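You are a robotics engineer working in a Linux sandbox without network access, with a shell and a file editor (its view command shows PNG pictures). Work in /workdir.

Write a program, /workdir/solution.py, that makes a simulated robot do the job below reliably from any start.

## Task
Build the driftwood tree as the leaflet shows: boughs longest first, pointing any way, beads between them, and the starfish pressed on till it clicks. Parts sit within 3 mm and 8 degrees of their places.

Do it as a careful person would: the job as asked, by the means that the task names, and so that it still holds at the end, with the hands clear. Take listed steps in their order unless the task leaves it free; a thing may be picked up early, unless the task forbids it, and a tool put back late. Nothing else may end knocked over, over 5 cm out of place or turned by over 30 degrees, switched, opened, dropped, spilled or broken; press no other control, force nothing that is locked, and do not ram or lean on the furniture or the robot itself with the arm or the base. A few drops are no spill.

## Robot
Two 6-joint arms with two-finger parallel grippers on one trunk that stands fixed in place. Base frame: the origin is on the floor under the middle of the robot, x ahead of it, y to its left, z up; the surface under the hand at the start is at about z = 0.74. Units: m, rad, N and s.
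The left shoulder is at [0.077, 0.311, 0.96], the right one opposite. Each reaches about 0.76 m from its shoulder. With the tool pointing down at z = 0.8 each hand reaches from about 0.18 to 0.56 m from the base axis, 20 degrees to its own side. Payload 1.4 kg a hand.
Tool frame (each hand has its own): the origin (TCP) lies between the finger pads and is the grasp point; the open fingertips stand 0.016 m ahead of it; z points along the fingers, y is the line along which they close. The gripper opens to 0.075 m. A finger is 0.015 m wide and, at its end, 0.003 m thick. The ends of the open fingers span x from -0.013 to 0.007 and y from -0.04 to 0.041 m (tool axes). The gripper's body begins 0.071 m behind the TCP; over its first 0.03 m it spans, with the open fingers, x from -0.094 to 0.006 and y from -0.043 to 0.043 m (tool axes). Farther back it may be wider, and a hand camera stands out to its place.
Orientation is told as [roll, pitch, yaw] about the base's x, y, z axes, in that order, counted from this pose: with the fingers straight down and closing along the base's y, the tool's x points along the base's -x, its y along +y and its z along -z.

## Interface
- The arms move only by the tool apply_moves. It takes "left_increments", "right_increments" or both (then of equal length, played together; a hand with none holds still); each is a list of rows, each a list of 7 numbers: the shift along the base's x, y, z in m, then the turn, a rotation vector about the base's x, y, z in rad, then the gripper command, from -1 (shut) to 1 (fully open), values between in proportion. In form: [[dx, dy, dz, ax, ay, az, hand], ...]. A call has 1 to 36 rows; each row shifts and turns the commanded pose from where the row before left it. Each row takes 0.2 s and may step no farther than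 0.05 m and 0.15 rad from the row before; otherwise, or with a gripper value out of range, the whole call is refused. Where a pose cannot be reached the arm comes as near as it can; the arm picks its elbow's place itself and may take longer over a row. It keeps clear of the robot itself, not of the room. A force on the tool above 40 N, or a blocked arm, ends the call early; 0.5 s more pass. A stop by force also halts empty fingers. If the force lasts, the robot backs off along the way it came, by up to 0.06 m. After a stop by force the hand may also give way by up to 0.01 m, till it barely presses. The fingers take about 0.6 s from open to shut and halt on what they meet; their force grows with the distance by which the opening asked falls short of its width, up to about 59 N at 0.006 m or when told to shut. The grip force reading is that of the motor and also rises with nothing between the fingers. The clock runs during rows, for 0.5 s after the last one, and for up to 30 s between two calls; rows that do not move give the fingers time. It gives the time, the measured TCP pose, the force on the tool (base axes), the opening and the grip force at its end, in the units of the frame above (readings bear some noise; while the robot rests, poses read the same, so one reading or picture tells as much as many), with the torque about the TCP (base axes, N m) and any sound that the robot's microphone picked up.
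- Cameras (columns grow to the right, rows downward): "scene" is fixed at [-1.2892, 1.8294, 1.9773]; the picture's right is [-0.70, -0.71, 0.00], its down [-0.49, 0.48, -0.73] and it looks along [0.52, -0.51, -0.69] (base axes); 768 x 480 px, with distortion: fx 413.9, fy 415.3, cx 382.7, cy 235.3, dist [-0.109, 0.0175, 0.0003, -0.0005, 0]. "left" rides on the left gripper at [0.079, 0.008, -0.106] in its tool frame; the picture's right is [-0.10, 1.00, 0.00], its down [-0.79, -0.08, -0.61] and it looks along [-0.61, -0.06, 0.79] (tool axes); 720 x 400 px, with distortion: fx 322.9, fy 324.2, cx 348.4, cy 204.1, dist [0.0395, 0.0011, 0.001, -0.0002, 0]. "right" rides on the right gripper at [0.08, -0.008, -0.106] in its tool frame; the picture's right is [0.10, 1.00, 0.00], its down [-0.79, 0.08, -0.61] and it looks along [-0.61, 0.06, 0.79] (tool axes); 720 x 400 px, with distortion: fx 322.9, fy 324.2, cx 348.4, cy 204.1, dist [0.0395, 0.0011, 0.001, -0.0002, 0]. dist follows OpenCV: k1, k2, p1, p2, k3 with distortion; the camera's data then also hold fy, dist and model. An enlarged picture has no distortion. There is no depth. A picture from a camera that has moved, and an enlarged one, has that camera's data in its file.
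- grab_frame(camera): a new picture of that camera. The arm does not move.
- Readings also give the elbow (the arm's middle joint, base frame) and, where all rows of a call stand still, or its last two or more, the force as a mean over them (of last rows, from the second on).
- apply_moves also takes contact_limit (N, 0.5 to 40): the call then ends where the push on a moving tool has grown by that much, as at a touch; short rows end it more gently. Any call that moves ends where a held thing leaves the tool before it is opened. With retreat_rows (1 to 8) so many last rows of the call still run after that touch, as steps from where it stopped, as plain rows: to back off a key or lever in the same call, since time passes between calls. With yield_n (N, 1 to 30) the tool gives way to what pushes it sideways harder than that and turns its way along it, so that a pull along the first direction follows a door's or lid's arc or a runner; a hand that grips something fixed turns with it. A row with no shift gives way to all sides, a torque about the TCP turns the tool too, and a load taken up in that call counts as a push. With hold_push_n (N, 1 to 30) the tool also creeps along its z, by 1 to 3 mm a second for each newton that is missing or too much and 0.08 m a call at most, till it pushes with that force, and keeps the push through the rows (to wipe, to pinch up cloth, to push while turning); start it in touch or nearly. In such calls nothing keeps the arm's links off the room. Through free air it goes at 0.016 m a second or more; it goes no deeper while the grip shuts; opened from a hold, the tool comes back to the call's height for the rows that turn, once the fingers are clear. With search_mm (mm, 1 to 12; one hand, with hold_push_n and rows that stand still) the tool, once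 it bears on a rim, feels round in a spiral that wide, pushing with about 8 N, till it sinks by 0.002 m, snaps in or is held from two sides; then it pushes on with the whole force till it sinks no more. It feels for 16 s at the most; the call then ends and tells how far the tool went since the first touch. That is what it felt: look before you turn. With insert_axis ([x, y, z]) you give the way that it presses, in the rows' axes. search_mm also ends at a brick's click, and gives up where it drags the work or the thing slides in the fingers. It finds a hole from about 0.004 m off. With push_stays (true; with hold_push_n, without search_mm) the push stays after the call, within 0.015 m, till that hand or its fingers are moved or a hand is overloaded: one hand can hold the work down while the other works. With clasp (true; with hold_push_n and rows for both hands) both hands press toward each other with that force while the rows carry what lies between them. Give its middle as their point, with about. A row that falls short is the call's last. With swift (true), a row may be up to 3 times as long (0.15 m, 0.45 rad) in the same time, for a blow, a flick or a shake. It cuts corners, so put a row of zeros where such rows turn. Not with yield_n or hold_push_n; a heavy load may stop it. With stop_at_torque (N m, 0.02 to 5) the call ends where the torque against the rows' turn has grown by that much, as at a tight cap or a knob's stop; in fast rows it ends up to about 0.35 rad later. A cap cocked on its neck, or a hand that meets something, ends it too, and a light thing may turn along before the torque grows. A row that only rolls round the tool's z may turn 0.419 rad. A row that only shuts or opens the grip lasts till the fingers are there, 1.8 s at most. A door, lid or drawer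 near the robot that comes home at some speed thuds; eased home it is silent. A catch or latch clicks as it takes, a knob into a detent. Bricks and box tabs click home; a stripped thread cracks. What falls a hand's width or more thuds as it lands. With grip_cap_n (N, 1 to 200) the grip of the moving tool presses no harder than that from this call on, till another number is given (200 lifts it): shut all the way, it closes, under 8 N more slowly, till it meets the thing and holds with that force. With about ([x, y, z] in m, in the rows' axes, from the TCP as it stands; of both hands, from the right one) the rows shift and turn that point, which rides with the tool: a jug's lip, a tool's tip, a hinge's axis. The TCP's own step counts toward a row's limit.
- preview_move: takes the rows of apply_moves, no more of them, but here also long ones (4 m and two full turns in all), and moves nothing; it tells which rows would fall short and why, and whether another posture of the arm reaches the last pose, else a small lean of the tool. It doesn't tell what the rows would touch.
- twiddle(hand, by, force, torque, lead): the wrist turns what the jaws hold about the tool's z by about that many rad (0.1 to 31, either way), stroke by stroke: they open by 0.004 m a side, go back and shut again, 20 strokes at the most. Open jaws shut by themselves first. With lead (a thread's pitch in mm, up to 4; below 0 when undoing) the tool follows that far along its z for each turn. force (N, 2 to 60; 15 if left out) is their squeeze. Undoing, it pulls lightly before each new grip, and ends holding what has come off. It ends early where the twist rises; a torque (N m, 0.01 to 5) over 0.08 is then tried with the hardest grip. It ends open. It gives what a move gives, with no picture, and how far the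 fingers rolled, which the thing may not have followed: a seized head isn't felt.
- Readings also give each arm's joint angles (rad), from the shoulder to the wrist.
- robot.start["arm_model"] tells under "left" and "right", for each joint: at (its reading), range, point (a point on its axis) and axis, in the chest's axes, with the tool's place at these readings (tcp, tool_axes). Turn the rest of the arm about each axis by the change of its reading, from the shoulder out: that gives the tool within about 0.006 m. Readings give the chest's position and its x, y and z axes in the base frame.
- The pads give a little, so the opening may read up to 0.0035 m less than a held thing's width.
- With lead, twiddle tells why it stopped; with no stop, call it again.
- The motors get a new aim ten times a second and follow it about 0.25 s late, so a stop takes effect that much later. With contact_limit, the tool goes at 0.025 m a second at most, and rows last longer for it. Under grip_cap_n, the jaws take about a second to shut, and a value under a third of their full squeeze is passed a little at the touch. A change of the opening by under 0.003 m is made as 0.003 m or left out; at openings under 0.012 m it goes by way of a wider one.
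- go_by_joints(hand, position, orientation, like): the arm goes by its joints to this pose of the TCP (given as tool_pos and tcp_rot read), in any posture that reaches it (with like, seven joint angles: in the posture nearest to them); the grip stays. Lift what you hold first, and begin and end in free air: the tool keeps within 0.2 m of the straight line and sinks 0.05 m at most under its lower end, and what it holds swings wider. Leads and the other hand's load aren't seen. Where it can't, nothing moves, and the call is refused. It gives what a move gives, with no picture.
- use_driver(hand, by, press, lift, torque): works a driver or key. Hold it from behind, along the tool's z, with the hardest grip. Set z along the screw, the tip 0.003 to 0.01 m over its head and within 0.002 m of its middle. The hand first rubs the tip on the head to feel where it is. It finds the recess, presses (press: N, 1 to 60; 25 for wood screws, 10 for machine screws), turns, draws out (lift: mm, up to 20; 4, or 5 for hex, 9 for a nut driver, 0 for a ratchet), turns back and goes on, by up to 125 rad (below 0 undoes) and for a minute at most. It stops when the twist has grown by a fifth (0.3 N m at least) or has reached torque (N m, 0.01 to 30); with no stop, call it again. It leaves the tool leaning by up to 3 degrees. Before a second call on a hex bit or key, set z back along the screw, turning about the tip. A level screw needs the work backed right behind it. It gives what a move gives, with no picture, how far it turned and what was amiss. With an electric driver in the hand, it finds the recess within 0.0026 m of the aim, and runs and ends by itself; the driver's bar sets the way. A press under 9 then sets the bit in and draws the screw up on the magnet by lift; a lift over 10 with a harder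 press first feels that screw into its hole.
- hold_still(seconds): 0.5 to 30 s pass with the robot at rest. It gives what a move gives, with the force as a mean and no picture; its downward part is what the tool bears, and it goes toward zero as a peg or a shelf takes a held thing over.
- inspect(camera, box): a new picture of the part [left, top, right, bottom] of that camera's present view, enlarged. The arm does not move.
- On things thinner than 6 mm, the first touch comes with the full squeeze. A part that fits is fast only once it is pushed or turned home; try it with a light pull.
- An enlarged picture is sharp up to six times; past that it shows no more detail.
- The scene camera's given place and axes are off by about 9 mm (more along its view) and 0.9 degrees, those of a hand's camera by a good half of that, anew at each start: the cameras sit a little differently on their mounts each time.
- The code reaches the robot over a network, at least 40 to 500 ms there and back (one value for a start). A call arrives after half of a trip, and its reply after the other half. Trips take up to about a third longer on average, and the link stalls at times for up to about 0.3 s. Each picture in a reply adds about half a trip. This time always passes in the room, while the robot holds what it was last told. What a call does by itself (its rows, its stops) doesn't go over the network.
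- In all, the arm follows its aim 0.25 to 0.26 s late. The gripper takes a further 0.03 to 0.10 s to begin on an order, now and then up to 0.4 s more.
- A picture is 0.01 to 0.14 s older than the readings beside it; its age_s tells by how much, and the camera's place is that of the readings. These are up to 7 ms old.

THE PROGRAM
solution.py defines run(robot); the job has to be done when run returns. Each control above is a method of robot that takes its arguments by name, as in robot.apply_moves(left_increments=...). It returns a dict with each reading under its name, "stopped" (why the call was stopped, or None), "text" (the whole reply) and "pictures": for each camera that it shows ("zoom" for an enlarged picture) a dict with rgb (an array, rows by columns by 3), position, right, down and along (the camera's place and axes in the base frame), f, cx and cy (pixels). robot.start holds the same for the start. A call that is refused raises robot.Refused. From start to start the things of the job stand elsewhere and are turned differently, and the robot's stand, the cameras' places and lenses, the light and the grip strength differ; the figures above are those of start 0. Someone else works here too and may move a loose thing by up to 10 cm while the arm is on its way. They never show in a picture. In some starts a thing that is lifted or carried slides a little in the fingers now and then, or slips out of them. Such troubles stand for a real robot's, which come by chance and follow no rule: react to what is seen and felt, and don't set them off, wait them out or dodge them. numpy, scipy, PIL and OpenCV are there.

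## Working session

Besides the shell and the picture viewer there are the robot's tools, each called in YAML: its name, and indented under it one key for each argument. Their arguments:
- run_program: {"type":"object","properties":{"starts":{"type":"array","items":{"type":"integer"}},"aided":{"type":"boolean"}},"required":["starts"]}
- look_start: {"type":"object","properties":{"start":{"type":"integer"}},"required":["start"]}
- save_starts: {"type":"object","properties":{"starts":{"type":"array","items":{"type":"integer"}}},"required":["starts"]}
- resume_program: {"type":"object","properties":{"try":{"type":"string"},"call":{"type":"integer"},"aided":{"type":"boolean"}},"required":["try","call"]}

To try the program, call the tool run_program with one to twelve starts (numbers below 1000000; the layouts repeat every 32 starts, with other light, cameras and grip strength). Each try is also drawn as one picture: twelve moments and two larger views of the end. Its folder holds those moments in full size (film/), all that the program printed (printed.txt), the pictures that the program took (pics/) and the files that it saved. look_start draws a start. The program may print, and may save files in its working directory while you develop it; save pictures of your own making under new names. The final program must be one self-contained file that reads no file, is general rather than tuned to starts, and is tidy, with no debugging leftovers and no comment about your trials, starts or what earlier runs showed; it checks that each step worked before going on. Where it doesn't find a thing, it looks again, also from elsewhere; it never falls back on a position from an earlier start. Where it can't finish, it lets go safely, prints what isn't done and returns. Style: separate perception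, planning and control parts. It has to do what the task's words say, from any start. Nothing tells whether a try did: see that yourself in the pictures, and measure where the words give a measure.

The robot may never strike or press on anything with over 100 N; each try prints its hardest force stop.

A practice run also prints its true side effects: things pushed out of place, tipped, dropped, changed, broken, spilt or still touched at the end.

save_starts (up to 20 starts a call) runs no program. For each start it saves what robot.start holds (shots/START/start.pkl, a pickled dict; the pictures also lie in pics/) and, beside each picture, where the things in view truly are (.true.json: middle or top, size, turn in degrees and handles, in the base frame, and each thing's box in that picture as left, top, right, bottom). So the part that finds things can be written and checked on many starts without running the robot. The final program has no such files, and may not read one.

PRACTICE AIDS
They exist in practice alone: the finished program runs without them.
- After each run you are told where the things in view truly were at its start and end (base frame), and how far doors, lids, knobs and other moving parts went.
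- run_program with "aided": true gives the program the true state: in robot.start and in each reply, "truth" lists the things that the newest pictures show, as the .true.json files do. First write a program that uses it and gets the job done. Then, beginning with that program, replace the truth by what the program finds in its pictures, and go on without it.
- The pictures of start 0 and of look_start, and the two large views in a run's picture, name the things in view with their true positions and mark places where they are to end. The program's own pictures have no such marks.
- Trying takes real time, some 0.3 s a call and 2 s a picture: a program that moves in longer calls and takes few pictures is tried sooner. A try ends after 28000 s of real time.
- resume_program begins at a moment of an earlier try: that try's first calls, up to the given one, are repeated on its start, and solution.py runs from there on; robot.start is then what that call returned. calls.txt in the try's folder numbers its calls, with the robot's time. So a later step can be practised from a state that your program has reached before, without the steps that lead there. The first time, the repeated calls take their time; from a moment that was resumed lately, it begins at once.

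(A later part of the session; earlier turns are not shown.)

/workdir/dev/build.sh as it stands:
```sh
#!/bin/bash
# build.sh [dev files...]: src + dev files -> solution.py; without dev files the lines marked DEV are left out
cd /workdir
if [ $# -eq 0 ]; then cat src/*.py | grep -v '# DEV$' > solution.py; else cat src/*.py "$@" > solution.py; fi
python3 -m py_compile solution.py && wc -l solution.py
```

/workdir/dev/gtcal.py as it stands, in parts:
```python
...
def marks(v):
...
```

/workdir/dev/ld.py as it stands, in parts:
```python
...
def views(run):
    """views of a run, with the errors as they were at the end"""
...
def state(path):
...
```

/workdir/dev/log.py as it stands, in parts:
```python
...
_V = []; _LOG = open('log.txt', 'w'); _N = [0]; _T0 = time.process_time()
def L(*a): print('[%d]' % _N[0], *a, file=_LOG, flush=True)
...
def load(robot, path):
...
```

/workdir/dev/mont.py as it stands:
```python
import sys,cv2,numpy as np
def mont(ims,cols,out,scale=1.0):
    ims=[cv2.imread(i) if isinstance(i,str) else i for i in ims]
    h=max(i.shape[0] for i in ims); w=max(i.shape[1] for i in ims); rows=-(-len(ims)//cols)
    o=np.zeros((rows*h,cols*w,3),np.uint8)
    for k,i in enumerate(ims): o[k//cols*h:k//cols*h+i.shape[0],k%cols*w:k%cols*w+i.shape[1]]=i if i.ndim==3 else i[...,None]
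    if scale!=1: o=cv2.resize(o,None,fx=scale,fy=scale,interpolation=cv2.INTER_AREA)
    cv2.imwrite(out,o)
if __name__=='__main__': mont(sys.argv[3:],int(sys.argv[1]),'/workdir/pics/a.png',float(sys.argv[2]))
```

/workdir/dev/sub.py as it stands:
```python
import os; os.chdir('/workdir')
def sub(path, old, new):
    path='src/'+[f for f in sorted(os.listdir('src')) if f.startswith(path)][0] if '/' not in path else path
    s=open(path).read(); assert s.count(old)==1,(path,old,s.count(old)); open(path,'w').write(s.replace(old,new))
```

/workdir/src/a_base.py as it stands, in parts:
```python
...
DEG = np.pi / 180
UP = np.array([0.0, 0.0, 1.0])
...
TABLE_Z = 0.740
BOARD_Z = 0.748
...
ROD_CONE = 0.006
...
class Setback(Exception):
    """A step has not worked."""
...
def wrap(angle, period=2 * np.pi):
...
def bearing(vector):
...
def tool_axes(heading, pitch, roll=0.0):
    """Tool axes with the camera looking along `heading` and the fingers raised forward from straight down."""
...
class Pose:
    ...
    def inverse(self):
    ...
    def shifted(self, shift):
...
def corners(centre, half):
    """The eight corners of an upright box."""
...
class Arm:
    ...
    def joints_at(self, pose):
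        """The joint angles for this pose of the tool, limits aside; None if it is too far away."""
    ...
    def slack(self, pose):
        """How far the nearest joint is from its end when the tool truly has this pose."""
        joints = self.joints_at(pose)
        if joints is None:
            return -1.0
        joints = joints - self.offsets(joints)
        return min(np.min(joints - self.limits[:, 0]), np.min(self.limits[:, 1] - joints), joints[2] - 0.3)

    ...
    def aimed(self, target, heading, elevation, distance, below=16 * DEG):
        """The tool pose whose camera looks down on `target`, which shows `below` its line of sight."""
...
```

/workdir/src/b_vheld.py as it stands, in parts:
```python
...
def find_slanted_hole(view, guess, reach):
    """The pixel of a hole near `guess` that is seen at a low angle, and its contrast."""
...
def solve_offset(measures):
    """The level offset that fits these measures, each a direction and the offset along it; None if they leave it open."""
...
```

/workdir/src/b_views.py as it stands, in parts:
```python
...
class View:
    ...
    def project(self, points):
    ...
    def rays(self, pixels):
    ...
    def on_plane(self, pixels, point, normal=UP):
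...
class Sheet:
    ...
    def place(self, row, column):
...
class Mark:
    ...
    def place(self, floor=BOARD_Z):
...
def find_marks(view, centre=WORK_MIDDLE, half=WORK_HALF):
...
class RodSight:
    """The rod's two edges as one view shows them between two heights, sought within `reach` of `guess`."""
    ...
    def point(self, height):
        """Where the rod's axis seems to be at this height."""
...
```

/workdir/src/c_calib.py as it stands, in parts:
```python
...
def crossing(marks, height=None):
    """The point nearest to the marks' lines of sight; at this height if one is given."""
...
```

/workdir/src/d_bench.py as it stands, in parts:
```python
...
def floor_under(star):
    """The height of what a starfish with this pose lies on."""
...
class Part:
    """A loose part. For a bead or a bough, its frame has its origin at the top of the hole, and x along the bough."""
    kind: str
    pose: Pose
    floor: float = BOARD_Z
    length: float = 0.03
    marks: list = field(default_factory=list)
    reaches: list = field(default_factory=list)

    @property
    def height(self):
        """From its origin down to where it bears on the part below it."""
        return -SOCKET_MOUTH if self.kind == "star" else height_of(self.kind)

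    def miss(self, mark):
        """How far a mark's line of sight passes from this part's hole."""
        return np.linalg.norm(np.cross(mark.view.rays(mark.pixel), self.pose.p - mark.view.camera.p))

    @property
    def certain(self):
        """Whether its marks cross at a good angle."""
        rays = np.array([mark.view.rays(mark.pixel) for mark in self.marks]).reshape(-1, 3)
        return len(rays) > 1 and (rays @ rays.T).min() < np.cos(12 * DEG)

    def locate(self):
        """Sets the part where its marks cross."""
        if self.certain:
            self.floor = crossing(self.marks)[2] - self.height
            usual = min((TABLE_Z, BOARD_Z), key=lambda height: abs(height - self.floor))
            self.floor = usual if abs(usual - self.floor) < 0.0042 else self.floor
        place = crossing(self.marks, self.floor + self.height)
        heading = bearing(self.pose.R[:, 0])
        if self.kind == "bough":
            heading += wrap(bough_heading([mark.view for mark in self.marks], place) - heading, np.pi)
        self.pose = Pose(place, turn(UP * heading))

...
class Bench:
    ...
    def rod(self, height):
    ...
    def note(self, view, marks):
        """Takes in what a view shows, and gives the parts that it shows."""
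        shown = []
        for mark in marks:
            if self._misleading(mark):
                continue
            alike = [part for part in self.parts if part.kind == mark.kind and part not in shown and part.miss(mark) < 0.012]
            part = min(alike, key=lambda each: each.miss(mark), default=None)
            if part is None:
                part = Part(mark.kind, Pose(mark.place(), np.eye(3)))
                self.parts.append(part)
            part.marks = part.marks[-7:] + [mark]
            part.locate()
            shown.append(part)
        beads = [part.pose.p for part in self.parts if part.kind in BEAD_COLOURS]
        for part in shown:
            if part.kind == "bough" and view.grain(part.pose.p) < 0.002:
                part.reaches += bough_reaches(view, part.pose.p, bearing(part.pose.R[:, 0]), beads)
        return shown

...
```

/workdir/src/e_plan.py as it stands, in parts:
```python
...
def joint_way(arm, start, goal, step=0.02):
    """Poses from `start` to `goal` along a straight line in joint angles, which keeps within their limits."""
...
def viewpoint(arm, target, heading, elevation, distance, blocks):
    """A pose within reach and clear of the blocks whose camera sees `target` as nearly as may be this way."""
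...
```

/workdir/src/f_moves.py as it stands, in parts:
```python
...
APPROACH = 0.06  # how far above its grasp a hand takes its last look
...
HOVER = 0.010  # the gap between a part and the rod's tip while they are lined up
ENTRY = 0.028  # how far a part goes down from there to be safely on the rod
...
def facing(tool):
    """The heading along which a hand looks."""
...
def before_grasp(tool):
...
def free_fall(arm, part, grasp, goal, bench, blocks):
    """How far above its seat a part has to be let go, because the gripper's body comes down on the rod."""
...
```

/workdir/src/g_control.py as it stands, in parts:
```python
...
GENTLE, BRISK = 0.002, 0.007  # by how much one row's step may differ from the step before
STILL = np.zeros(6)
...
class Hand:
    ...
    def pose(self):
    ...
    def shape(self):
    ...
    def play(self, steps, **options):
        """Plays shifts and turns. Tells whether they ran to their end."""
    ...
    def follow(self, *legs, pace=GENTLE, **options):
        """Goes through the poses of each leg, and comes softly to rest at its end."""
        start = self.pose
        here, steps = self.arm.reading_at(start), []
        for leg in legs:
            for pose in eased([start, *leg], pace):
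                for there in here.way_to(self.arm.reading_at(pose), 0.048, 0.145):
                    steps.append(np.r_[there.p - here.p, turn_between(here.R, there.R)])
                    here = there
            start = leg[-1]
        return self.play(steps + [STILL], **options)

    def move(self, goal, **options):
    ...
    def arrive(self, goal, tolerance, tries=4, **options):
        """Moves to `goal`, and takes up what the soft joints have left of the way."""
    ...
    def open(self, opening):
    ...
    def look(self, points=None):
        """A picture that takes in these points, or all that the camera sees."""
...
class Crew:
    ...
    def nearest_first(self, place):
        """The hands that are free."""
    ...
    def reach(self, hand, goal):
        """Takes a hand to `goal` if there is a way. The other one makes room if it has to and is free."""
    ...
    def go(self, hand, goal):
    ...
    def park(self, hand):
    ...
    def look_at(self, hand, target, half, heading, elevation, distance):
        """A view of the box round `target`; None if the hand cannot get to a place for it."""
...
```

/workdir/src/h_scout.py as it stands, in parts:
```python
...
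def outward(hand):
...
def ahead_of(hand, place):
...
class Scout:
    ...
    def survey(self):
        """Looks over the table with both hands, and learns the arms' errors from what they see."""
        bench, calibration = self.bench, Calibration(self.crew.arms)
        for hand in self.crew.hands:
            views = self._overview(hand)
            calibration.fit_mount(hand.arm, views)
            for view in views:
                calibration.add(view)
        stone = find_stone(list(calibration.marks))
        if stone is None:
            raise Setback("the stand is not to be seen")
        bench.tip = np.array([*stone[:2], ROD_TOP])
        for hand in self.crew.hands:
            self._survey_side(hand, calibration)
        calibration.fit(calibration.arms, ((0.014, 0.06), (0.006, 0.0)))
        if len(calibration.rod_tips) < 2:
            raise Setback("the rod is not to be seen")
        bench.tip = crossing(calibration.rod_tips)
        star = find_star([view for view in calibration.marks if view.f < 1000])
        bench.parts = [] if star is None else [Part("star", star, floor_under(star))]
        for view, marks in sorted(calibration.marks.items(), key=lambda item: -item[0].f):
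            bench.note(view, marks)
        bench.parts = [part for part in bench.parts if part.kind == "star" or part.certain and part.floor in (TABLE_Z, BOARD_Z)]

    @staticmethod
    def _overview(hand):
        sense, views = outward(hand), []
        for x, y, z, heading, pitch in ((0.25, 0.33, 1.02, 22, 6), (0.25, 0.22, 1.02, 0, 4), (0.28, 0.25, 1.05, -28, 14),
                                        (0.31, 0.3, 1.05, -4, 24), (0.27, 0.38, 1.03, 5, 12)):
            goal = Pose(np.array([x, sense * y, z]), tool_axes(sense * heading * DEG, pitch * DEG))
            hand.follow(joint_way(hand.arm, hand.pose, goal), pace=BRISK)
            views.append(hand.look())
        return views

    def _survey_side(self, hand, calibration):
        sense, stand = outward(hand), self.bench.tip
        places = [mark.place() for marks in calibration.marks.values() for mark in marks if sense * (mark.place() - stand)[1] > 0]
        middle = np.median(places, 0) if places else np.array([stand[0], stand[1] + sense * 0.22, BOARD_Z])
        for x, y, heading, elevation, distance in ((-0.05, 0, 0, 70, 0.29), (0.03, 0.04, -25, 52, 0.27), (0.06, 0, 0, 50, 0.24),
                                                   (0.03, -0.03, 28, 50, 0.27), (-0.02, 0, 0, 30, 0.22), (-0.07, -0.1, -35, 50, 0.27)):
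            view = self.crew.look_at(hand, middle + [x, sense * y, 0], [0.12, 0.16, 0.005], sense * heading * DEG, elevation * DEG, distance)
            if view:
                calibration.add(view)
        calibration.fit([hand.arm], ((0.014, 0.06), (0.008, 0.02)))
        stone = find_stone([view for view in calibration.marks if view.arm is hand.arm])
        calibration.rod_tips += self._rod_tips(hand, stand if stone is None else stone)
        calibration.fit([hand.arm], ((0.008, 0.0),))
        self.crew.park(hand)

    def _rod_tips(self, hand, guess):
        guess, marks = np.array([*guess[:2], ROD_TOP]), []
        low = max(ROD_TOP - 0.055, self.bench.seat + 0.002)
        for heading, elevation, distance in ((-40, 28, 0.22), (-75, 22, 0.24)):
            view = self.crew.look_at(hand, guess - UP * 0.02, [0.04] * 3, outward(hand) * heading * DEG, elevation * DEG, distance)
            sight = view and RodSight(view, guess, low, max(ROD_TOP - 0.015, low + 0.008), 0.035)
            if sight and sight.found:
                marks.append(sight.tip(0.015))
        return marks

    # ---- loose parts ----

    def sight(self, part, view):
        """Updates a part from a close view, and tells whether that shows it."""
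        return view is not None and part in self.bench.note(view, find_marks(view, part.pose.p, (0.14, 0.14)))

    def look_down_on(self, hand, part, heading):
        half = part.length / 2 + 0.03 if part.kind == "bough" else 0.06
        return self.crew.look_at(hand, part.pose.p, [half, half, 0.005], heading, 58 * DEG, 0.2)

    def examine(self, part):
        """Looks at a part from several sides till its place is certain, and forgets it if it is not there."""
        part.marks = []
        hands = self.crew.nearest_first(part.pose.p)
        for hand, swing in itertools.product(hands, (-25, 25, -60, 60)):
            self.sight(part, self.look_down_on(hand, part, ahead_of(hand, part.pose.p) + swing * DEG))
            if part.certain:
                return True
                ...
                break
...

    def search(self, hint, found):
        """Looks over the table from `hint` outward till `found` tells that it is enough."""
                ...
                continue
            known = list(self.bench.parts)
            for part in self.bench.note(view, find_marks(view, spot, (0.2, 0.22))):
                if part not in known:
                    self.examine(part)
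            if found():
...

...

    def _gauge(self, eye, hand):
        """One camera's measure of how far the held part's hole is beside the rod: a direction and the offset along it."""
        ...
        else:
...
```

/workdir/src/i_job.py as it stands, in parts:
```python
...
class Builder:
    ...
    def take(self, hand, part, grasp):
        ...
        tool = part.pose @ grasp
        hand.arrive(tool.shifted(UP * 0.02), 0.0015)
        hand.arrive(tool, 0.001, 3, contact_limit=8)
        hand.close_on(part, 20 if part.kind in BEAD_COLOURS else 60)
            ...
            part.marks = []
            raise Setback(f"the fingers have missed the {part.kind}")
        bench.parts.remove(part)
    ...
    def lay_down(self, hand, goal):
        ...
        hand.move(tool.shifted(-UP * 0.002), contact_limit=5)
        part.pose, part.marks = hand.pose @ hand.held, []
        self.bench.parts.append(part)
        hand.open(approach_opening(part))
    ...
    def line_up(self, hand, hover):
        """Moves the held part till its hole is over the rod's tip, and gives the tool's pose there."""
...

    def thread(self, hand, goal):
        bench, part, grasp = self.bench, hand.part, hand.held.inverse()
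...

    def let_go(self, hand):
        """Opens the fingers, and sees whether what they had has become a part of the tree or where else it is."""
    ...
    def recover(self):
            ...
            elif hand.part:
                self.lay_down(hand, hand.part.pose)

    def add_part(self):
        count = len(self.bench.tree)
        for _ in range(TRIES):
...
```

resume_program:
  try: "019_start0"
  call: 735
  aided: true

```text
start 0: the program ran to its end; ended at 1489 s after 20 calls; force stops 1, the hardest at 40 N; side effects: none; picture: runs/020_start0/film.png
truly, at the start (base frame, m): driftwood bough middle [0.532, -0.185, 0.755], turned 5.0 degrees; teal glass bead middle [0.513, 0.291, 0.754], turned -92.0 degrees; driftwood bough middle [0.524, 0.464, 0.755], turned -4.0 degrees; teal glass bead middle [0.454, -0.132, 0.754], turned -87.0 degrees; driftwood bough middle [0.547, 0.348, 0.755], turned -1.0 degrees; teal glass bead middle [0.432, 0.41, 0.754], turned -92.0 degrees; driftwood bough middle [0.562, -0.068, 0.755], turned 5.0 degrees; green glass bead middle [0.441, -0.075, 0.754], turned -87.0 degrees; driftwood bough middle [0.574, -0.125, 0.755], turned 1.0 degrees; green glass bead middle [0.426, 0.352, 0.754], turned -92.0 degrees; driftwood bough middle [0.577, 0.404, 0.755], turned -1.0 degrees; white glass bead middle [0.487, 0.408, 0.754], turned -92.0 degrees; driftwood bough middle [0.585, -0.009, 0.755], turned 5.0 degrees; white glass bead middle [0.459, 0.289, 0.754], turned -12.0 degrees; driftwood bough middle [0.59, 0.288, 0.755], turned -4.0 degrees; starfish topper middle [0.43, -0.014, 0.756], turned -100.0 degrees
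truly, at the end (base frame, m): driftwood bough middle [0.51, 0.35, 0.768], turned -6.0 degrees; teal glass bead middle [0.51, 0.35, 0.781], turned -161.0 degrees; driftwood bough middle [0.472, 0.405, 0.755], turned 3.0 degrees; driftwood bough middle [0.55, 0.342, 0.755], turned 30.0 degrees; teal glass bead middle [0.43, 0.426, 0.754], turned -109.0 degrees; driftwood bough middle [0.562, -0.068, 0.755], turned 5.0 degrees; green glass bead middle [0.441, -0.075, 0.754], turned -87.0 degrees; driftwood bough middle [0.317, 0.085, 0.747], turned -31.0 degrees; green glass bead middle [0.427, 0.352, 0.754], turned -92.0 degrees; driftwood bough middle [0.58, 0.425, 0.755], turned -14.0 degrees; white glass bead middle [0.484, 0.429, 0.754], turned -108.0 degrees; driftwood bough middle [0.585, -0.009, 0.755], turned 5.0 degrees; white glass bead middle [0.46, 0.29, 0.754], turned -12.0 degrees; driftwood bough middle [0.591, 0.288, 0.755], turned -4.0 degrees; starfish topper middle [0.43, -0.014, 0.756], turned -100.0 degrees; stone tree stand middle [0.552, 0.145, 0.862], turned -117.0 degrees
a [array([0.565, 0.438, 0.762])] [0.459  0.628  0.9136] [-44.8  30.4  88.8  26.2  60.3 -62.1]
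b [array([0.565, 0.438, 0.762])] [0.4591 0.628  0.9136] [-44.8  30.4  88.8  26.2  60.3 -62.1]
c [array([0.5651, 0.4379, 0.762 ])] [0.459  0.628  0.9136] [-44.8  30.4  88.7  26.2  60.3 -62. ]
d [array([0.5651, 0.4379, 0.762 ])] [0.459  0.628  0.9136] [-44.8  30.4  88.8  26.2  60.3 -62. ]
far [array([0.5786, 0.4408, 0.762 ]), array([0.6047, 0.4361, 0.762 ])] [0.5781 0.4014 0.8548] [-10.5  70.2  22.3  74.1  88.1 -14.2]
far2 [array([0.5386, 0.4337, 0.762 ]), array([0.5633, 0.428 , 0.762 ]), array([0.5803, 0.4397, 0.762 ])] [0.5781 0.4014 0.8516] [-10.5  70.8  21.8  74.7  88.1 -14.2]
near [array([0.5355, 0.442 , 0.762 ]), array([0.5658, 0.3648, 0.762 ])] [0.4626 0.6303 0.9147] [-44.4  30.8  88.3  26.   61.1 -61.8]
near2 [array([0.5505, 0.4404, 0.762 ])] [0.4624 0.6301 0.9142] [-44.4  30.8  88.3  26.   61.1 -61.8]
far [array([0.6185, 0.4457, 0.762 ])] [0.5657 0.4212 0.8584] [-12.9  71.   20.7  77.5  87.8 -15.8]
far2 [array([0.5444, 0.4351, 0.762 ]), array([0.5682, 0.4296, 0.762 ]), array([0.5864, 0.441 , 0.762 ])] [0.566  0.4215 0.8498] [-12.9  71.2  20.8  76.8  87.8 -15.8]
near [array([0.5334, 0.4424, 0.762 ]), array([0.5632, 0.3655, 0.762 ])] [0.4578 0.6306 0.9152] [-44.6  30.6  88.2  27.7  61.9 -62. ]
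near2 [array([0.5477, 0.4418, 0.762 ])] [0.4591 0.6329 0.919 ] [-44.6  30.6  88.2  27.7  61.9 -62. ]
```

```bash
cd /workdir
cat > dev/e13.py <<'E'

def dev_run(robot):
    b=load(robot,'/workdir/runs/018_start0/state_54.pkl'); h=b.crew.hands[0]
    P=np.array([.5644,.4171,.762])
    def pic(t):
        v=h.look(corners(P,[.05,.05,.005])); r=robot.last
        L(t,r.get('clock'),r['pictures']['zoom']['age_s'],[((m.place()-P)*1e3)[:2].round(1) for m in find_marks(v,P,(.06,.06)) if abs(m.place()[1]-P[1])<.03 and m.kind=='bough'],v.reading.p,(v.arm.joints_at(v.reading)/DEG).round(1))
    near=before_grasp(Pose(P,tool_axes(0,37*DEG))); b.crew.go(h,near); pic('0')
    for el,d,pace in ((60,.2,BRISK),(60,.2,GENTLE/2)):
        far=h.arm.aimed(P+[.012,0,0],0,el*DEG,d)
        for g,t in ((far,'far'),(near,'near')):
            h.follow(joint_way(h.arm,h.pose,g),pace=pace); L(h.reply['clock'],(h.joints/DEG).round(1))
            for k in range(5): pic(t)
            h.play([STILL]*5); pic(t+' late')
    L(robot.last['text'])
E
dev/build.sh dev/e13.py dev/log.py
```

```text
1794 solution.py
```

resume_program:
  try: "018_start0"
  call: 54
  aided: true

```text
start 0: the program ran to its end; ended at 135 s after 34 calls; force stops 0; side effects: none; picture: runs/021_start0/film.png
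truly, at the start (base frame, m): driftwood bough middle [0.532, -0.185, 0.755], turned 5.0 degrees; teal glass bead middle [0.513, 0.291, 0.754], turned -92.0 degrees; driftwood bough middle [0.524, 0.464, 0.755], turned -4.0 degrees; teal glass bead middle [0.454, -0.132, 0.754], turned -87.0 degrees; driftwood bough middle [0.547, 0.348, 0.755], turned -1.0 degrees; teal glass bead middle [0.432, 0.41, 0.754], turned -92.0 degrees; driftwood bough middle [0.562, -0.068, 0.755], turned 5.0 degrees; green glass bead middle [0.441, -0.075, 0.754], turned -87.0 degrees; driftwood bough middle [0.574, -0.125, 0.755], turned 1.0 degrees; green glass bead middle [0.426, 0.352, 0.754], turned -92.0 degrees; driftwood bough middle [0.577, 0.404, 0.755], turned -1.0 degrees; white glass bead middle [0.487, 0.408, 0.754], turned -92.0 degrees; driftwood bough middle [0.585, -0.009, 0.755], turned 5.0 degrees; white glass bead middle [0.459, 0.289, 0.754], turned -12.0 degrees; driftwood bough middle [0.59, 0.288, 0.755], turned -4.0 degrees; starfish topper middle [0.43, -0.014, 0.756], turned -100.0 degrees
truly, at the end (base frame, m): driftwood bough middle [0.532, -0.185, 0.755], turned 5.0 degrees; teal glass bead middle [0.513, 0.291, 0.754], turned -92.0 degrees; driftwood bough middle [0.524, 0.464, 0.755], turned -4.0 degrees; teal glass bead middle [0.454, -0.132, 0.754], turned -87.0 degrees; driftwood bough middle [0.547, 0.348, 0.755], turned -1.0 degrees; teal glass bead middle [0.432, 0.41, 0.754], turned -92.0 degrees; driftwood bough middle [0.562, -0.068, 0.755], turned 5.0 degrees; green glass bead middle [0.441, -0.075, 0.754], turned -87.0 degrees; driftwood bough middle [0.574, -0.125, 0.755], turned 1.0 degrees; green glass bead middle [0.426, 0.352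, 0.754], turned -92.0 degrees; driftwood bough middle [0.577, 0.404, 0.755], turned -1.0 degrees; white glass bead middle [0.487, 0.408, 0.754], turned -92.0 degrees; driftwood bough middle [0.585, -0.009, 0.755], turned 5.0 degrees; white glass bead middle [0.459, 0.289, 0.754], turned -12.0 degrees; driftwood bough middle [0.59, 0.288, 0.755], turned -4.0 degrees; starfish topper middle [0.43, -0.014, 0.756], turned -100.0 degrees
```

```bash
cd /workdir && grep -v " pic " runs/021_start0/log.txt | cut -c1-170 | sed 's/array//; s/  */ /g' | head -44
```

```text
[55] mv l 18 _travel/reach/go d [ 282.2 24.1 -204.4] p [0.5624, 0.4099, 0.8297] F [-0.9, -0.1, 0.4] w 0.075 0.0
[56] 0 None 0.047 [([ 0.3, -1.6])] [0.5621 0.4099 0.8297] [-14.2 36.8 97.7 6.2 80.4 -14.6]
[57] mv l 11 dev_run/run/<module> d [ 1.8 0.3 17.3] p [0.5744, 0.4057, 0.8514] F [1.0, -0.7, 0.1] w 0.075 0.1 left hand out of reach, approached as far as the arm can: 
[57] 107.3 [-11.3 71.1 21.2 75.6 87.7 -12.6]
[58] far None 0.045 [([54. , 9.3])] [0.5737 0.4055 0.8546] [-11.3 70. 22.6 75.2 87.7 -12.6]
[59] far None 0.042 [] [0.5739 0.4055 0.8542] [-11.3 70.2 22.3 75.3 87.7 -12.6]
[60] far None 0.036 [] [0.573 0.4054 0.8519] [-11.3 70.5 22.3 75.4 87.7 -12.6]
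[61] far None 0.053 [] [0.5688 0.4046 0.8482] [-11.3 70.7 22.6 76. 87.7 -12.6]
[62] far None 0.038 [] [0.569 0.4046 0.8486] [-11.3 70.6 22.7 75.9 87.7 -12.6]
[63] mv l 5 dev_run/run/<module>/_run_code d [0. 0. 0.] p [0.5671, 0.4042, 0.8453] F [-4.7, -0.2, -1.5] w 0.075 0.0
[64] far late None 0.043 [([12.9, 3.7])] [0.5669 0.4041 0.8452] [-11.3 71. 22.8 76.2 87.7 -12.6]
[65] mv l 11 dev_run/run/<module> d [ -2.7 4.3 -18.1] p [0.5696, 0.4111, 0.8267] F [2.7, 0.0, -0.2] w 0.075 0.1
[65] 113.2 [-14. 38.4 95.8 6.2 80.7 -14.5]
[66] near None 0.055 [] [0.5711 0.4115 0.8286] [-14.1 38.3 95.6 6.1 80.7 -14.5]
[67] near None 0.052 [] [0.5738 0.4119 0.8314] [-14. 38.3 95.2 6.1 80.7 -14.5]
[68] near None 0.039 [] [0.5702 0.4112 0.8277] [-14.1 38.4 95.8 6.1 80.6 -14.5]
[69] near None 0.033 [([-21.5, -1.2])] [0.5708 0.4113 0.8283] [-14.1 38.3 95.7 6.1 80.6 -14.5]
[70] near None 0.031 [([-3.5, 0.4])] [0.5706 0.4113 0.828 ] [-14.1 38.3 95.8 6.1 80.6 -14.5]
[71] mv l 5 dev_run/run/<module>/_run_code d [0. 0. 0.] p [0.5682, 0.4107, 0.8254] F [1.7, 0.4, -0.2] w 0.075 0.1
[72] near late None 0.043 [([0. , 0.4])] [0.5678 0.4104 0.8252] [-14. 38.3 96.3 6. 80.6 -14.5]
[73] mv l 27 dev_run/run/<module> d [-3.9 -0.2 21.9] p [0.5634, 0.4098, 0.8411] F [-3.3, -1.2, -0.7] w 0.075 0.1
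[73] 122.5 [-11.9 72. 21.8 77.1 88.2 -12.1]
[74] far None 0.044 [([35.9, 6.3])] [0.5636 0.4098 0.8413] [-11.9 71.8 22. 76.9 88.2 -12.1]
[75] far None 0.038 [([23.7, 4.9])] [0.5637 0.4098 0.8414] [-11.9 71.8 22. 76.9 88.2 -12.1]
[76] far None 0.045 [([11.9, 3.3])] [0.563 0.4097 0.84 ] [-11.9 71.8 22.5 76.7 88.2 -12.1]
[77] far None 0.043 [([11.7, 3.3])] [0.5629 0.4097 0.8397] [-11.9 71.8 22.5 76.7 88.2 -12.1]
[78] far None 0.047 [([11.8, 3.3])] [0.5629 0.4097 0.8397] [-11.9 71.8 22.5 76.7 88.2 -12.1]
[79] mv l 5 dev_run/run/<module>/_run_code d [0. 0. 0.] p [0.563, 0.4097, 0.8396] F [-3.2, -0.1, -1.5] w 0.075 0.0
[80] far late None 0.036 [([11.9, 3.3])] [0.5629 0.4097 0.8398] [-11.9 71.8 22.4 76.8 88.2 -12.1]
[81] mv l 27 dev_run/run/<module> d [ 1.3 -1.3 -12.7] p [0.5612, 0.4083, 0.8299] F [1.9, -0.2, -0.3] w 0.075 0.1
[81] 131.9 [-14. 37.3 95.9 9.2 80.6 -14.6]
[82] near None 0.037 [([0.4, 0.7])] [0.5609 0.4081 0.8297] [-14. 37.3 96. 9.1 80.5 -14.5]
[83] near None 0.054 [([0.4, 0.5])] [0.5609 0.408 0.8297] [-14. 37.3 96. 9.1 80.6 -14.5]
[84] near None 0.051 [([0.4, 0.5])] [0.5609 0.408 0.8297] [-14. 37.3 96. 9.1 80.6 -14.5]
[85] near None 0.029 [([0.3, 0.5])] [0.5608 0.408 0.8297] [-14. 37.3 96. 9.1 80.6 -14.5]
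[86] near None 0.036 [([0.3, 0.5])] [0.5608 0.408 0.8297] [-14. 37.3 96. 9.1 80.6 -14.5]
[87] mv l 5 dev_run/run/<module>/_run_code d [0. 0. 0.] p [0.5612, 0.408, 0.8298] F [0.8, 0.5, -0.3] w 0.075 0.2
[88] near late None 0.044 [([0.4, 0.5])] [0.5608 0.408 0.8297] [-14. 37.3 96. 9.1 80.6 -14.5]
[88] 2.49 times; it has an f, cx and cy of its own
[88] cpu 0.7482705089999999
```

```bash
cd /workdir && python3 - <<'E'
exec(open('/workdir/dev/ld.py').read())
b=state('018_start0/state_54.pkl'); P=[p for p in b.bench.parts if p.kind!='star']
R=[]
for run in ('018_start0','019_start0'):
  V=views(run)
  for v in V:
    if v.who[0] in('_gauge',) or v.call>600 or 'stack_top' in v.who: continue
    if run[2]=='8' and v.call>54: continue
    E=[]
    for m in find_marks(v):
        p=min(P,key=lambda p:p.miss(m))
        if p.miss(m)<.02 and p.kind==m.kind: E.append((m.place()-p.pose.p)[:2]*1e3)
    if E: R.append((round(v.joints[2]/DEG),v.side[0],v.who[1][:6],v.n,len(E),np.median(E,0).round(1)))
R.sort(key=lambda r:r[0])
print(*['%d%s %s'%(r[0],r[1],r[5]) for r in R],sep=' | ')
E
```

```text
26l [ 6.8 -5.4] | 27r [ 0.2 -1.8] | 34r [0.7 1. ] | 35l [ 9.5 -0.1] | 40r [ 2.2 -2.8] | 46r [ 0.2 -0.5] | 47l [ 6.  -3.8] | 50l [13.3  1. ] | 56r [0.1 0.5] | 58r [-0.3  1.3] | 61l [-0.6 -0.8] | 65r [-0.3  0.1] | 65l [ 0.1 -0.1] | 66l [ 1.  -0.8] | 68l [2.4 3.4] | 72l [ 0.2 -0.9] | 74l [ 0.3 -0.1] | 74l [ 9.5 -4.5] | 77r [ 0.1 -0.3] | 80l [0.3 0.3] | 81l [ 0.5 -0.9] | 88r [1.3 0.7] | 92r [-0.4  0.1] | 93l [ 2.8 -0.7] | 94l [ 7.2 -2.9] | 98l [0.4 0.3] | 98r [ 0.1 -0.2] | 102l [ 0.2 -0.6] | 102l [-0.6  0.8] | 102r [-0.2  0.5] | 103l [-0.1  0.1] | 103r [-0.   0.4] | 103r [ 0.6 -0.3] | 103l [0.2 0.1] | 106l [ 0.2 -0.5] | 106r [-0.3 -0. ] | 108l [0.4 0.1] | 112l [ 0.3 -1.3] | 115l [ 1.1 -0.5] | 119r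 [-0.7 -0. ] | 122l [-0.1  0.9] | 122l [-1.1  0.6] | 126r [-2.4  0.8] | 133l [-0.4  0.3] | 138l [-0.2  0.1] | 142l [-0.4  0.1]
```

```bash
cd /workdir && python3 - <<'E'
exec(open('/workdir/dev/ld.py').read())
b=state('018_start0/state_54.pkl'); P=[p for p in b.bench.parts if p.kind!='star']
for run in ('018_start0','019_start0'):
  V=views(run); prev={}
  for v in V:
    q=prev.get(v.side); prev[v.side]=v.joints
    if v.who[0] in('_gauge',) or v.call>600 or 'stack_top' in v.who: continue
    if run[2]=='8' and v.call>54: continue
    E=[]
    for m in find_marks(v):
        p=min(P,key=lambda p:p.miss(m))
        if p.miss(m)<.02 and p.kind==m.kind: E.append((m.place()-p.pose.p)[:2]*1e3)
    if E and np.linalg.norm(np.median(E,0))>2.5: print(run[:3],v.n,v.call,v.side,v.who[1],(v.joints/DEG).round(),q is not None and (q/DEG).round(),np.round(E[:4]).tolist())
E
```

```text
018 16 34 left _rod_tips [ 12.   2.  93.  46.  72. -25.] [  2.  10. 112.  42.  80. -31.] [[3.0, -1.0], [3.0, -0.0]]
018 17 36 left _rod_tips [ -4.  22.  68.  76.  44. -77.] [ 12.   2.  93.  46.  72. -25.] [[2.0, 3.0], [2.0, 3.0], [3.0, 3.0]]
018 25 53 right _rod_tips [ 34.  43.  40.  60.  60. -31.] [45. 50. 27. 65. 92.  4.] [[2.0, -2.0], [3.0, -3.0], [2.0, -3.0], [2.0, -4.0]]
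019 47 217 left look_down_on [50. 60. 47. 48. 90. -2.] [ 36.  21.  98.  37. 124.  52.] [[4.0, -2.0], [6.0, -5.0], [12.0, -4.0]]
019 48 219 left add_part [49. 50. 74. 16. 89. -2.] [50. 60. 47. 48. 90. -2.] [[10.0, -5.0]]
019 54 245 left look_down_on [ 44.  64.  35.  56. 108.  34.] [ 36.  19.  97.  39. 124.  52.] [[9.0, -0.0], [11.0, -3.0], [9.0, 2.0]]
019 55 247 left add_part [ 46.  63.  50.  41. 118.  42.] [ 44.  64.  35.  56. 108.  34.] [[13.0, 1.0]]
019 63 279 left look_down_on [47. 70. 26. 72. 90. -1.] [ 36.  19.  95.  41. 124.  52.] [[7.0, -5.0]]
019 64 281 left add_part [46. 39. 94.  7. 89. -2.] [47. 70. 26. 72. 90. -1.] [[7.0, -3.0]]
```

```bash
cd /workdir
python3 - <<'E'
exec(open('/workdir/dev/sub.py').read())
sub('a_','joints[2] - 0.3)','joints[2] - self.LEAST_BEND)')
sub('a_','''    SAG = ''','''    LEAST_BEND = 33 * DEG  # of the elbow; the readings of a straighter arm cannot be trusted
    SAG = ''')
# parts
sub('d_','''    marks: list = field(default_factory=list)
''','''    certain: bool = False  # whether it has been seen well enough to know what it lies on
    marks: list = field(default_factory=list)
''')
s=open('src/d_bench.py').read()
a=s.index('    @property\n    def certain'); b=s.index('        place = crossing(self.marks, self.floor')
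s=s[:a]+'''    def find_floor(self):
        """Tells from where its marks cross what the part lies on, if they cross at a good angle."""
        slopes = np.array([ray[:2] / ray[2] for mark in self.marks for ray in [mark.view.rays(mark.pixel)]]).reshape(-1, 2)
        self.certain = len(slopes) > 1 and np.linalg.norm(slopes[:, None] - slopes, axis=2).max() > 0.8
        if self.certain:
            self.floor = crossing(self.marks)[2] - self.height
            self.floor = TABLE_Z if self.floor < (TABLE_Z + BOARD_Z) / 2 else BOARD_Z if self.floor < BOARD_Z + 0.0045 else self.floor
            self.locate()

    def locate(self):
        """Sets the part where its marks meet the height of its top."""
'''+s[b:]
open('src/d_bench.py','w').write(s)
sub('d_','part.miss(mark) < 0.012]','part.miss(mark) < 0.018]')
sub('d_','part.marks = part.marks[-7:] + [mark]','part.marks = part.marks[-11:] + [mark]')
sub('g_','return self.play(steps + [STILL], **options)','return self.play(steps + [STILL] * (1 if pace <= GENTLE else 3), **options)')
sub('h_','''[Part("star", star, floor_under(star))]''','''[Part("star", star, floor_under(star), certain=True)]''')
sub('h_','''        bench.parts = [part for part in bench.parts if part.kind == "star" or part.certain and part.floor in (TABLE_Z, BOARD_Z)]
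''','''        for part in bench.parts[star is not None:]:
            part.find_floor()
        bench.parts = [part for part in bench.parts if part.kind == "star" or len(part.marks) > 1 and part.floor <= BOARD_Z]
''')
s=open('src/h_scout.py').read()
a=s.index('    def look_down_on'); b=s.index('    def search')
s=s[:a]+'''    def look_down_on(self, hand, part, heading, elevation=58 * DEG):
        half = part.length / 2 + 0.03 if part.kind == "bough" else 0.06
        return self.crew.look_at(hand, part.pose.p, [half, half, 0.005], heading, elevation, 0.2)

    def examine(self, part):
        """Looks at a part from several sides till its place is certain, and forgets it if it is not there."""
        for hand in self.crew.nearest_first(part.pose.p):
            part.marks = []
            for count, (swing, elevation) in enumerate(((0, 58), (-30, 36), (30, 36), (-65, 40), (65, 40)), 1):
                self.sight(part, self.look_down_on(hand, part, ahead_of(hand, part.pose.p) + swing * DEG, elevation * DEG))
                part.find_floor()
                if count >= 3 and part.certain:
                    return
                if count >= 2 and not part.marks:
                    break
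        self.bench.parts.remove(part)

'''+s[b:]
a=s.index('    def _gauge')
s=s[:a]+'''    def _gauge(self, hand, swing):
        """How far the held part's hole is beside the rod, as the other hand sees from below: a direction and the offset along it."""
        tip, watcher = self.bench.tip, hand.other
        blocks = self.bench.blocks(rod_margin=0.02) + hand.shape.blocks(hand.pose, 0.05)
        post = viewpoint(watcher.arm, tip, facing(hand.pose) - outward(watcher) * swing, -22 * DEG, 0.24, blocks)
        if post is None or not (np.linalg.norm(post.p - watcher.pose.p) < 0.02 or self.crew.reach(watcher, post)):
            return []
        guess, low = hand.pose @ hand.mouth, max(tip[2] - 0.05, self.bench.seat + 0.008)
        view = watcher.look(np.vstack([corners(guess, [0.02] * 3), corners(self.bench.rod(low), [0.02, 0.02, 0])]))
        rod = RodSight(view, tip, min(low, tip[2] - ROD_CONE - 0.006), tip[2] - ROD_CONE, 0.015)
        pixel, contrast = find_slanted_hole(view, guess + rod.right * rod.offset, 0.016)
        hole = view.on_plane(pixel, rod.point(guess[2]), rod.sight)
        offset = (hole - rod.point(tip[2])) @ rod.right
        _V[-1]['dots']=[(pixel,(0,0,255)),(view.project(rod.point(tip[2])),(255,0,0))]; L('  mis',watcher.side,'hd %.0f rod %.2f off %.1f lean %.1f'%(bearing(rod.sight)/DEG,rod.score,rod.offset*1e3,rod.lean/DEG),'hole %.2f e %.1f z %.1f'%(contrast,offset*1e3,(hole[2]-guess[2])*1e3))  # DEV
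        return [(rod.right, offset)] if rod.found and contrast > 0.25 else []

    def hole_offset(self, hand):
        """How far the hole of the part that hovers over the rod is beside the rod's tip."""
        measures, present = [], abs(wrap(facing(hand.other.pose) - facing(hand.pose)))
        for swing in sorted((105 * DEG, 45 * DEG), key=lambda swing: abs(swing - present)) + [135 * DEG, 75 * DEG, 20 * DEG]:
            measures += self._gauge(hand, swing)
            if solve_offset(measures) is not None:
                return solve_offset(measures)
        raise Setback(f"the {hand.part.kind}'s hole and the rod are not to be seen together")
'''
open('src/h_scout.py','w').write(s)
sub('h_','''            known = list(self.bench.parts)
            for part in self.bench.note(view, find_marks(view, spot, (0.2, 0.22))):
                if part not in known:
''','''            for part in self.bench.note(view, find_marks(view, spot, (0.2, 0.22))):
                if not part.certain:
''')
sub('g_','''    @property
    def emptied''','''    @property
    def mouth(self):
        """The lower end of the held part's hole, in the tool's frame."""
        return self.held @ (-UP * self.part.height)

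    @property
    def emptied''')
sub('i_','''            part.marks = []
            raise Setback(f"the {part.kind} is not where it was")''','''            part.certain = False
            raise Setback(f"the {part.kind} is not where it was")''')
sub('i_','''        hand.arrive(tool.shifted(UP * 0.02), 0.0015)
''','''        part.certain = False
        hand.arrive(tool.shifted(UP * 0.02), 0.0015)
''')
sub('i_','''            part.marks = []
            raise Setback(f"the fingers''','''            raise Setback(f"the fingers''')
sub('i_','''        part.pose, part.marks = hand.pose @ hand.held, []
''','''        part.pose, part.floor = goal, goal.p[2] - part.height
''')
s=open('src/i_job.py').read()
a=s.index('    def thread'); b=s.index('    def let_go')
s=s[:a]+'''    @staticmethod
    def lower(hand, goal):
        """Tells whether the hand has got down to `goal`. If not, it no longer pushes."""
        ran = hand.move(goal, contact_limit=6, pace=GENTLE / 2)
        lag = hand.pose.p - goal.p
        L('lower', lag * 1e3)  # DEV
        if ran and np.linalg.norm(lag) > 0.009:
            hand.move(hand.pose.shifted(UP * lag[2]))
        return np.linalg.norm(lag) <= 0.009

    def thread(self, hand, goal):
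        bench, part, grasp = self.bench, hand.part, hand.held.inverse()
        hover = Pose(bench.rod(bench.tip[2] + HOVER + part.height), goal.R) @ grasp
        self.crew.go(hand, hover.shifted(UP * HOVER))
        for _ in range(2):
            hand.arrive(hover, np.array([0.002, 0.002, 0.003]))
            hover = self.line_up(hand, hover)
            if self.lower(hand, hover.shifted(-UP * ENTRY)):
                break
        else:
            hand.arrive(hover, 0.003)
            raise Setback(f"the {part.kind} does not go on the rod")
        self.crew.park(hand.other)
        depth = hover.p[2] - (goal @ grasp).p[2] - free_fall(hand.arm, part, grasp, goal, bench, bench.blocks())
        for stage in np.linspace(ENTRY, depth, max(int((depth - ENTRY) / 0.04 + 1.95), 0))[1:]:
            if not self.lower(hand, hover.shifted(-UP * stage)):
                break
        self.let_go(hand)

    def is_on_rod(self, hand):
        mouth = hand.pose @ hand.mouth
        return np.linalg.norm((mouth - self.bench.tip)[:2]) < 0.02 and mouth[2] < self.bench.tip[2] - 0.006

'''+s[b:]
open('src/i_job.py','w').write(s)
sub('i_','''                self.lay_down(hand, hand.part.pose)
''','''                self.lay_down(hand, hand.part.pose)
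            elif hand.pose.p[2] < BOARD_Z + APPROACH:
                hand.move(hand.pose.shifted(UP * APPROACH))
''')
E
dev/build.sh dev/e11.py dev/log.py; python3 dev/p1.py "[0,2,3,5,9,11,16,19]"
```

```text
1793 solution.py
0 [0.49 0.14] L37 L37 L37 (r [-0.16 -0.07] -30 0s) L90 False 5s
2 [ 0.51 -0.  ] R32 L37 L37 (r [-0.16 -0.14] 0 0s) R90 False 5s
3 [0.44 0.14] L37 L37 L37 (r [-0.16 -0.07] 0 0s) L90 False 6s
5 [0.5  0.03] R37 L37 L37 R90 False 5s
9 [0.43 0.19] L37 L37 L37 L90 False 6s
11 [0.39 0.19] L37 L37 L37 -- True 7s
16 [0.5  0.14] L41 L37 -- L90 True 4s
19 [0.48 0.09] R41 L37 L37 -- True 5s
```

run_program:
  starts: [0,2,9]
  aided: true

```text
start 0: the program ran to its end; ended at 5369 s after 1805 calls; force stops 0; side effects: none; picture: runs/022_start0/film.png
truly, at the start (base frame, m): driftwood bough middle [0.532, -0.185, 0.755], turned 5.0 degrees; teal glass bead middle [0.513, 0.291, 0.754], turned -92.0 degrees; driftwood bough middle [0.524, 0.464, 0.755], turned -4.0 degrees; teal glass bead middle [0.454, -0.132, 0.754], turned -87.0 degrees; driftwood bough middle [0.547, 0.348, 0.755], turned -1.0 degrees; teal glass bead middle [0.432, 0.41, 0.754], turned -92.0 degrees; driftwood bough middle [0.562, -0.068, 0.755], turned 5.0 degrees; green glass bead middle [0.441, -0.075, 0.754], turned -87.0 degrees; driftwood bough middle [0.574, -0.125, 0.755], turned 1.0 degrees; green glass bead middle [0.426, 0.352, 0.754], turned -92.0 degrees; driftwood bough middle [0.577, 0.404, 0.755], turned -1.0 degrees; white glass bead middle [0.487, 0.408, 0.754], turned -92.0 degrees; driftwood bough middle [0.585, -0.009, 0.755], turned 5.0 degrees; white glass bead middle [0.459, 0.289, 0.754], turned -12.0 degrees; driftwood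 bough middle [0.59, 0.288, 0.755], turned -4.0 degrees; starfish topper middle [0.43, -0.014, 0.756], turned -100.0 degrees
truly, at the end (base frame, m): driftwood bough middle [0.508, 0.145, 0.777], turned 45.0 degrees; teal glass bead middle [0.507, 0.145, 0.79], turned -110.0 degrees; driftwood bough middle [0.508, 0.144, 0.803], turned -19.0 degrees; teal glass bead middle [0.508, 0.145, 0.816], turned -28.0 degrees; driftwood bough middle [0.508, 0.145, 0.829], turned -21.0 degrees; teal glass bead middle [0.508, 0.145, 0.841], turned -133.0 degrees; driftwood bough middle [0.508, 0.145, 0.854], turned -24.0 degrees; green glass bead middle [0.508, 0.145, 0.867], turned -63.0 degrees; driftwood bough middle [0.508, 0.145, 0.88], turned -18.0 degrees; green glass bead middle [0.508, 0.145, 0.893], turned -132.0 degrees; driftwood bough middle [0.508, 0.145, 0.906], turned -18.0 degrees; white glass bead middle [0.515, 0.117, 0.776], turned -176.0 degrees; driftwood bough middle [0.585, -0.008, 0.755], turned 5.0 degrees; white glass bead middle [0.506, 0.114, 0.789], turned -41.0 degrees; driftwood bough middle [0.59, 0.287, 0.755], turned -4.0 degrees; starfish topper middle [0.43, -0.014, 0.756], turned -100.0 degrees
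Part 4: the fingers have missed the teal.
Part 8: the green has slipped out of the left hand.
Part 8: the fingers have missed the green.
Part 12: the white cannot be lined up with the rod.
Part 12: the white cannot be lined up with the rod.
Part 12: the white cannot be taken as it lies.
Part 12: the white cannot be taken as it lies.
Part 12: the white cannot be taken as it lies.
Part 12: the white cannot be taken as it lies.
Part 12: the white cannot be taken as it lies.
Part 12: the white cannot be taken as it lies.
Traceback (most recent call last):
  File "solution.py", line 1787, in run
    try: (globals().get('dev_run') or _run)(rec)
         ~~~~~~~~~~~~~~~~~~~~~~~~~~~~~~~~~~^^^^^
  File "solution.py", line 1734, in dev_run
    for i in range(15): b.add_part()
                        ~~~~~~~~~~^^
  File "solution.py", line 1729, in add_part
    raise Setback(f"part {count + 1}, the {ORDER[count]}, could not be put on")
sol.Setback: part 12, the white, could not be put on

start 2: the program ran to its end; ended at 2907 s after 1056 calls; force stops 0; side effects: none; picture: runs/022_start2/film.png
truly, at the start (base frame, m): driftwood bough middle [0.505, -0.323, 0.755], turned -9.0 degrees; teal glass bead middle [0.523, 0.151, 0.754], turned -84.0 degrees; driftwood bough middle [0.51, 0.324, 0.755], turned 4.0 degrees; teal glass bead middle [0.442, -0.252, 0.754], turned -101.0 degrees; driftwood bough middle [0.549, 0.212, 0.755], turned 7.0 degrees; teal glass bead middle [0.426, 0.258, 0.754], turned -84.0 degrees; driftwood bough middle [0.562, -0.217, 0.755], turned -9.0 degrees; green glass bead middle [0.444, -0.193, 0.754], turned -101.0 degrees; driftwood bough middle [0.56, -0.275, 0.755], turned -13.0 degrees; green glass bead middle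 [0.428, 0.2, 0.754], turned -84.0 degrees; driftwood bough middle [0.571, 0.272, 0.755], turned 7.0 degrees; white glass bead middle [0.481, 0.263, 0.754], turned -84.0 degrees; driftwood bough middle [0.599, -0.165, 0.755], turned -9.0 degrees; white glass bead middle [0.458, 0.144, 0.754], turned -84.0 degrees; driftwood bough middle [0.599, 0.158, 0.755], turned 4.0 degrees; starfish topper middle [0.433, -0.137, 0.756], turned -172.0 degrees
truly, at the end (base frame, m): driftwood bough middle [0.508, -0.005, 0.777], turned 36.0 degrees; teal glass bead middle [0.508, -0.004, 0.816], turned -99.0 degrees; driftwood bough middle [0.508, -0.005, 0.803], turned -33.0 degrees; teal glass bead middle [0.508, -0.005, 0.841], turned -78.0 degrees; driftwood bough middle [0.508, -0.004, 0.829], turned -35.0 degrees; teal glass bead middle [0.508, -0.005, 0.79], turned -111.0 degrees; driftwood bough middle [0.508, -0.005, 0.854], turned 30.0 degrees; green glass bead middle [0.509, -0.005, 0.867], turned -126.0 degrees; driftwood bough middle [0.508, -0.005, 0.88], turned 32.0 degrees; green glass bead middle [0.509, -0.005, 0.893], turned -103.0 degrees; driftwood bough middle [0.508, -0.004, 0.906], turned -35.0 degrees; white glass bead middle [0.505, -0.044, 0.776], turned -131.0 degrees; driftwood bough middle [0.599, -0.165, 0.755], turned -9.0 degrees; white glass bead middle [0.506, -0.095, 0.746], turned -140.0 degrees; driftwood bough middle [0.599, 0.158, 0.755], turned 4.0 degrees; starfish topper middle [0.432, -0.137, 0.756], turned -164.0 degrees
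Part 8: the green cannot be lined up with the rod.
Part 12: the white cannot be lined up with the rod.
Part 12: the white is not where it was.
Part 12: the white is not where it was.
Part 12: the white cannot be taken as it lies.
Part 12: the white is not where it was.
Part 12: the white cannot be taken as it lies.
Part 12: the white is not where it was.
Part 12: the white is not where it was.
Traceback (most recent call last):
  File "solution.py", line 1787, in run
    try: (globals().get('dev_run') or _run)(rec)
         ~~~~~~~~~~~~~~~~~~~~~~~~~~~~~~~~~~^^^^^
  File "solution.py", line 1734, in dev_run
    for i in range(15): b.add_part()
                        ~~~~~~~~~~^^
  File "solution.py", line 1729, in add_part
    raise Setback(f"part {count + 1}, the {ORDER[count]}, could not be put on")
sol.Setback: part 12, the white, could not be put on

start 9: the program ran to its end; ended at 2129 s after 683 calls; force stops 0; side effects: none; picture: runs/022_start9/film.png
truly, at the start (base frame, m): driftwood bough middle [0.484, -0.138, 0.755], turned 6.0 degrees; teal glass bead middle [0.434, 0.362, 0.754], turned -98.0 degrees; driftwood bough middle [0.463, 0.533, 0.755], turned -10.0 degrees; teal glass bead middle [0.405, -0.072, 0.754], turned 3.0 degrees; driftwood bough middle [0.473, 0.415, 0.755], turned -7.0 degrees; teal glass bead middle [0.366, 0.489, 0.754], turned -98.0 degrees; driftwood bough middle [0.512, -0.021, 0.755], turned 6.0 degrees; green glass bead middle [0.391, -0.029, 0.754], turned -86.0 degrees; driftwood bough middle [0.525, -0.077, 0.755], turned 2.0 degrees; green glass bead middle [0.354, 0.432, 0.754], turned -98.0 degrees; driftwood bough middle [0.509, 0.468, 0.755], turned -7.0 degrees; white glass bead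 middle [0.42, 0.481, 0.754], turned -98.0 degrees; driftwood bough middle [0.534, 0.039, 0.755], turned 6.0 degrees; white glass bead middle [0.36, 0.367, 0.754], turned -136.0 degrees; driftwood bough middle [0.507, 0.332, 0.755], turned -169.0 degrees; starfish topper middle [0.331, 0.064, 0.748], turned -52.0 degrees
truly, at the end (base frame, m): driftwood bough middle [0.459, 0.196, 0.777], turned -13.0 degrees; teal glass bead middle [0.46, 0.165, 0.776], turned -80.0 degrees; driftwood bough middle [0.458, 0.195, 0.803], turned -14.0 degrees; teal glass bead middle [0.458, 0.195, 0.79], turned 37.0 degrees; driftwood bough middle [0.458, 0.195, 0.829], turned -16.0 degrees; teal glass bead middle [0.458, 0.194, 0.816], turned -142.0 degrees; driftwood bough middle [0.512, -0.021, 0.755], turned 6.0 degrees; green glass bead middle [0.391, -0.029, 0.754], turned -86.0 degrees; driftwood bough middle [0.525, -0.078, 0.755], turned 2.0 degrees; green glass bead middle [0.354, 0.432, 0.754], turned -98.0 degrees; driftwood bough middle [0.509, 0.468, 0.755], turned -7.0 degrees; white glass bead middle [0.42, 0.481, 0.754], turned -98.0 degrees; driftwood bough middle [0.534, 0.039, 0.755], turned 6.0 degrees; white glass bead middle [0.36, 0.367, 0.754], turned -136.0 degrees; driftwood bough middle [0.507, 0.332, 0.755], turned -169.0 degrees; starfish topper middle [0.331, 0.064, 0.748], turned -52.0 degrees
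Part 6: the teal cannot be taken as it lies.
Part 6: the teal cannot be taken as it lies.
Part 6: the teal cannot be taken as it lies.
Part 6: the teal cannot be taken as it lies.
Part 6: the teal cannot be taken as it lies.
Part 6: the teal cannot be taken as it lies.
Part 6: the teal cannot be taken as it lies.
Part 6: the teal cannot be taken as it lies.
Part 6: the teal cannot be taken as it lies.
Part 6: the teal cannot be taken as it lies.
Traceback (most recent call last):
  File "solution.py", line 1787, in run
    try: (globals().get('dev_run') or _run)(rec)
         ~~~~~~~~~~~~~~~~~~~~~~~~~~~~~~~~~~^^^^^
  File "solution.py", line 1734, in dev_run
    for i in range(15): b.add_part()
                        ~~~~~~~~~~^^
  File "solution.py", line 1729, in add_part
    raise Setback(f"part {count + 1}, the {ORDER[count]}, could not be put on")
sol.Setback: part 6, the teal, could not be put on
```

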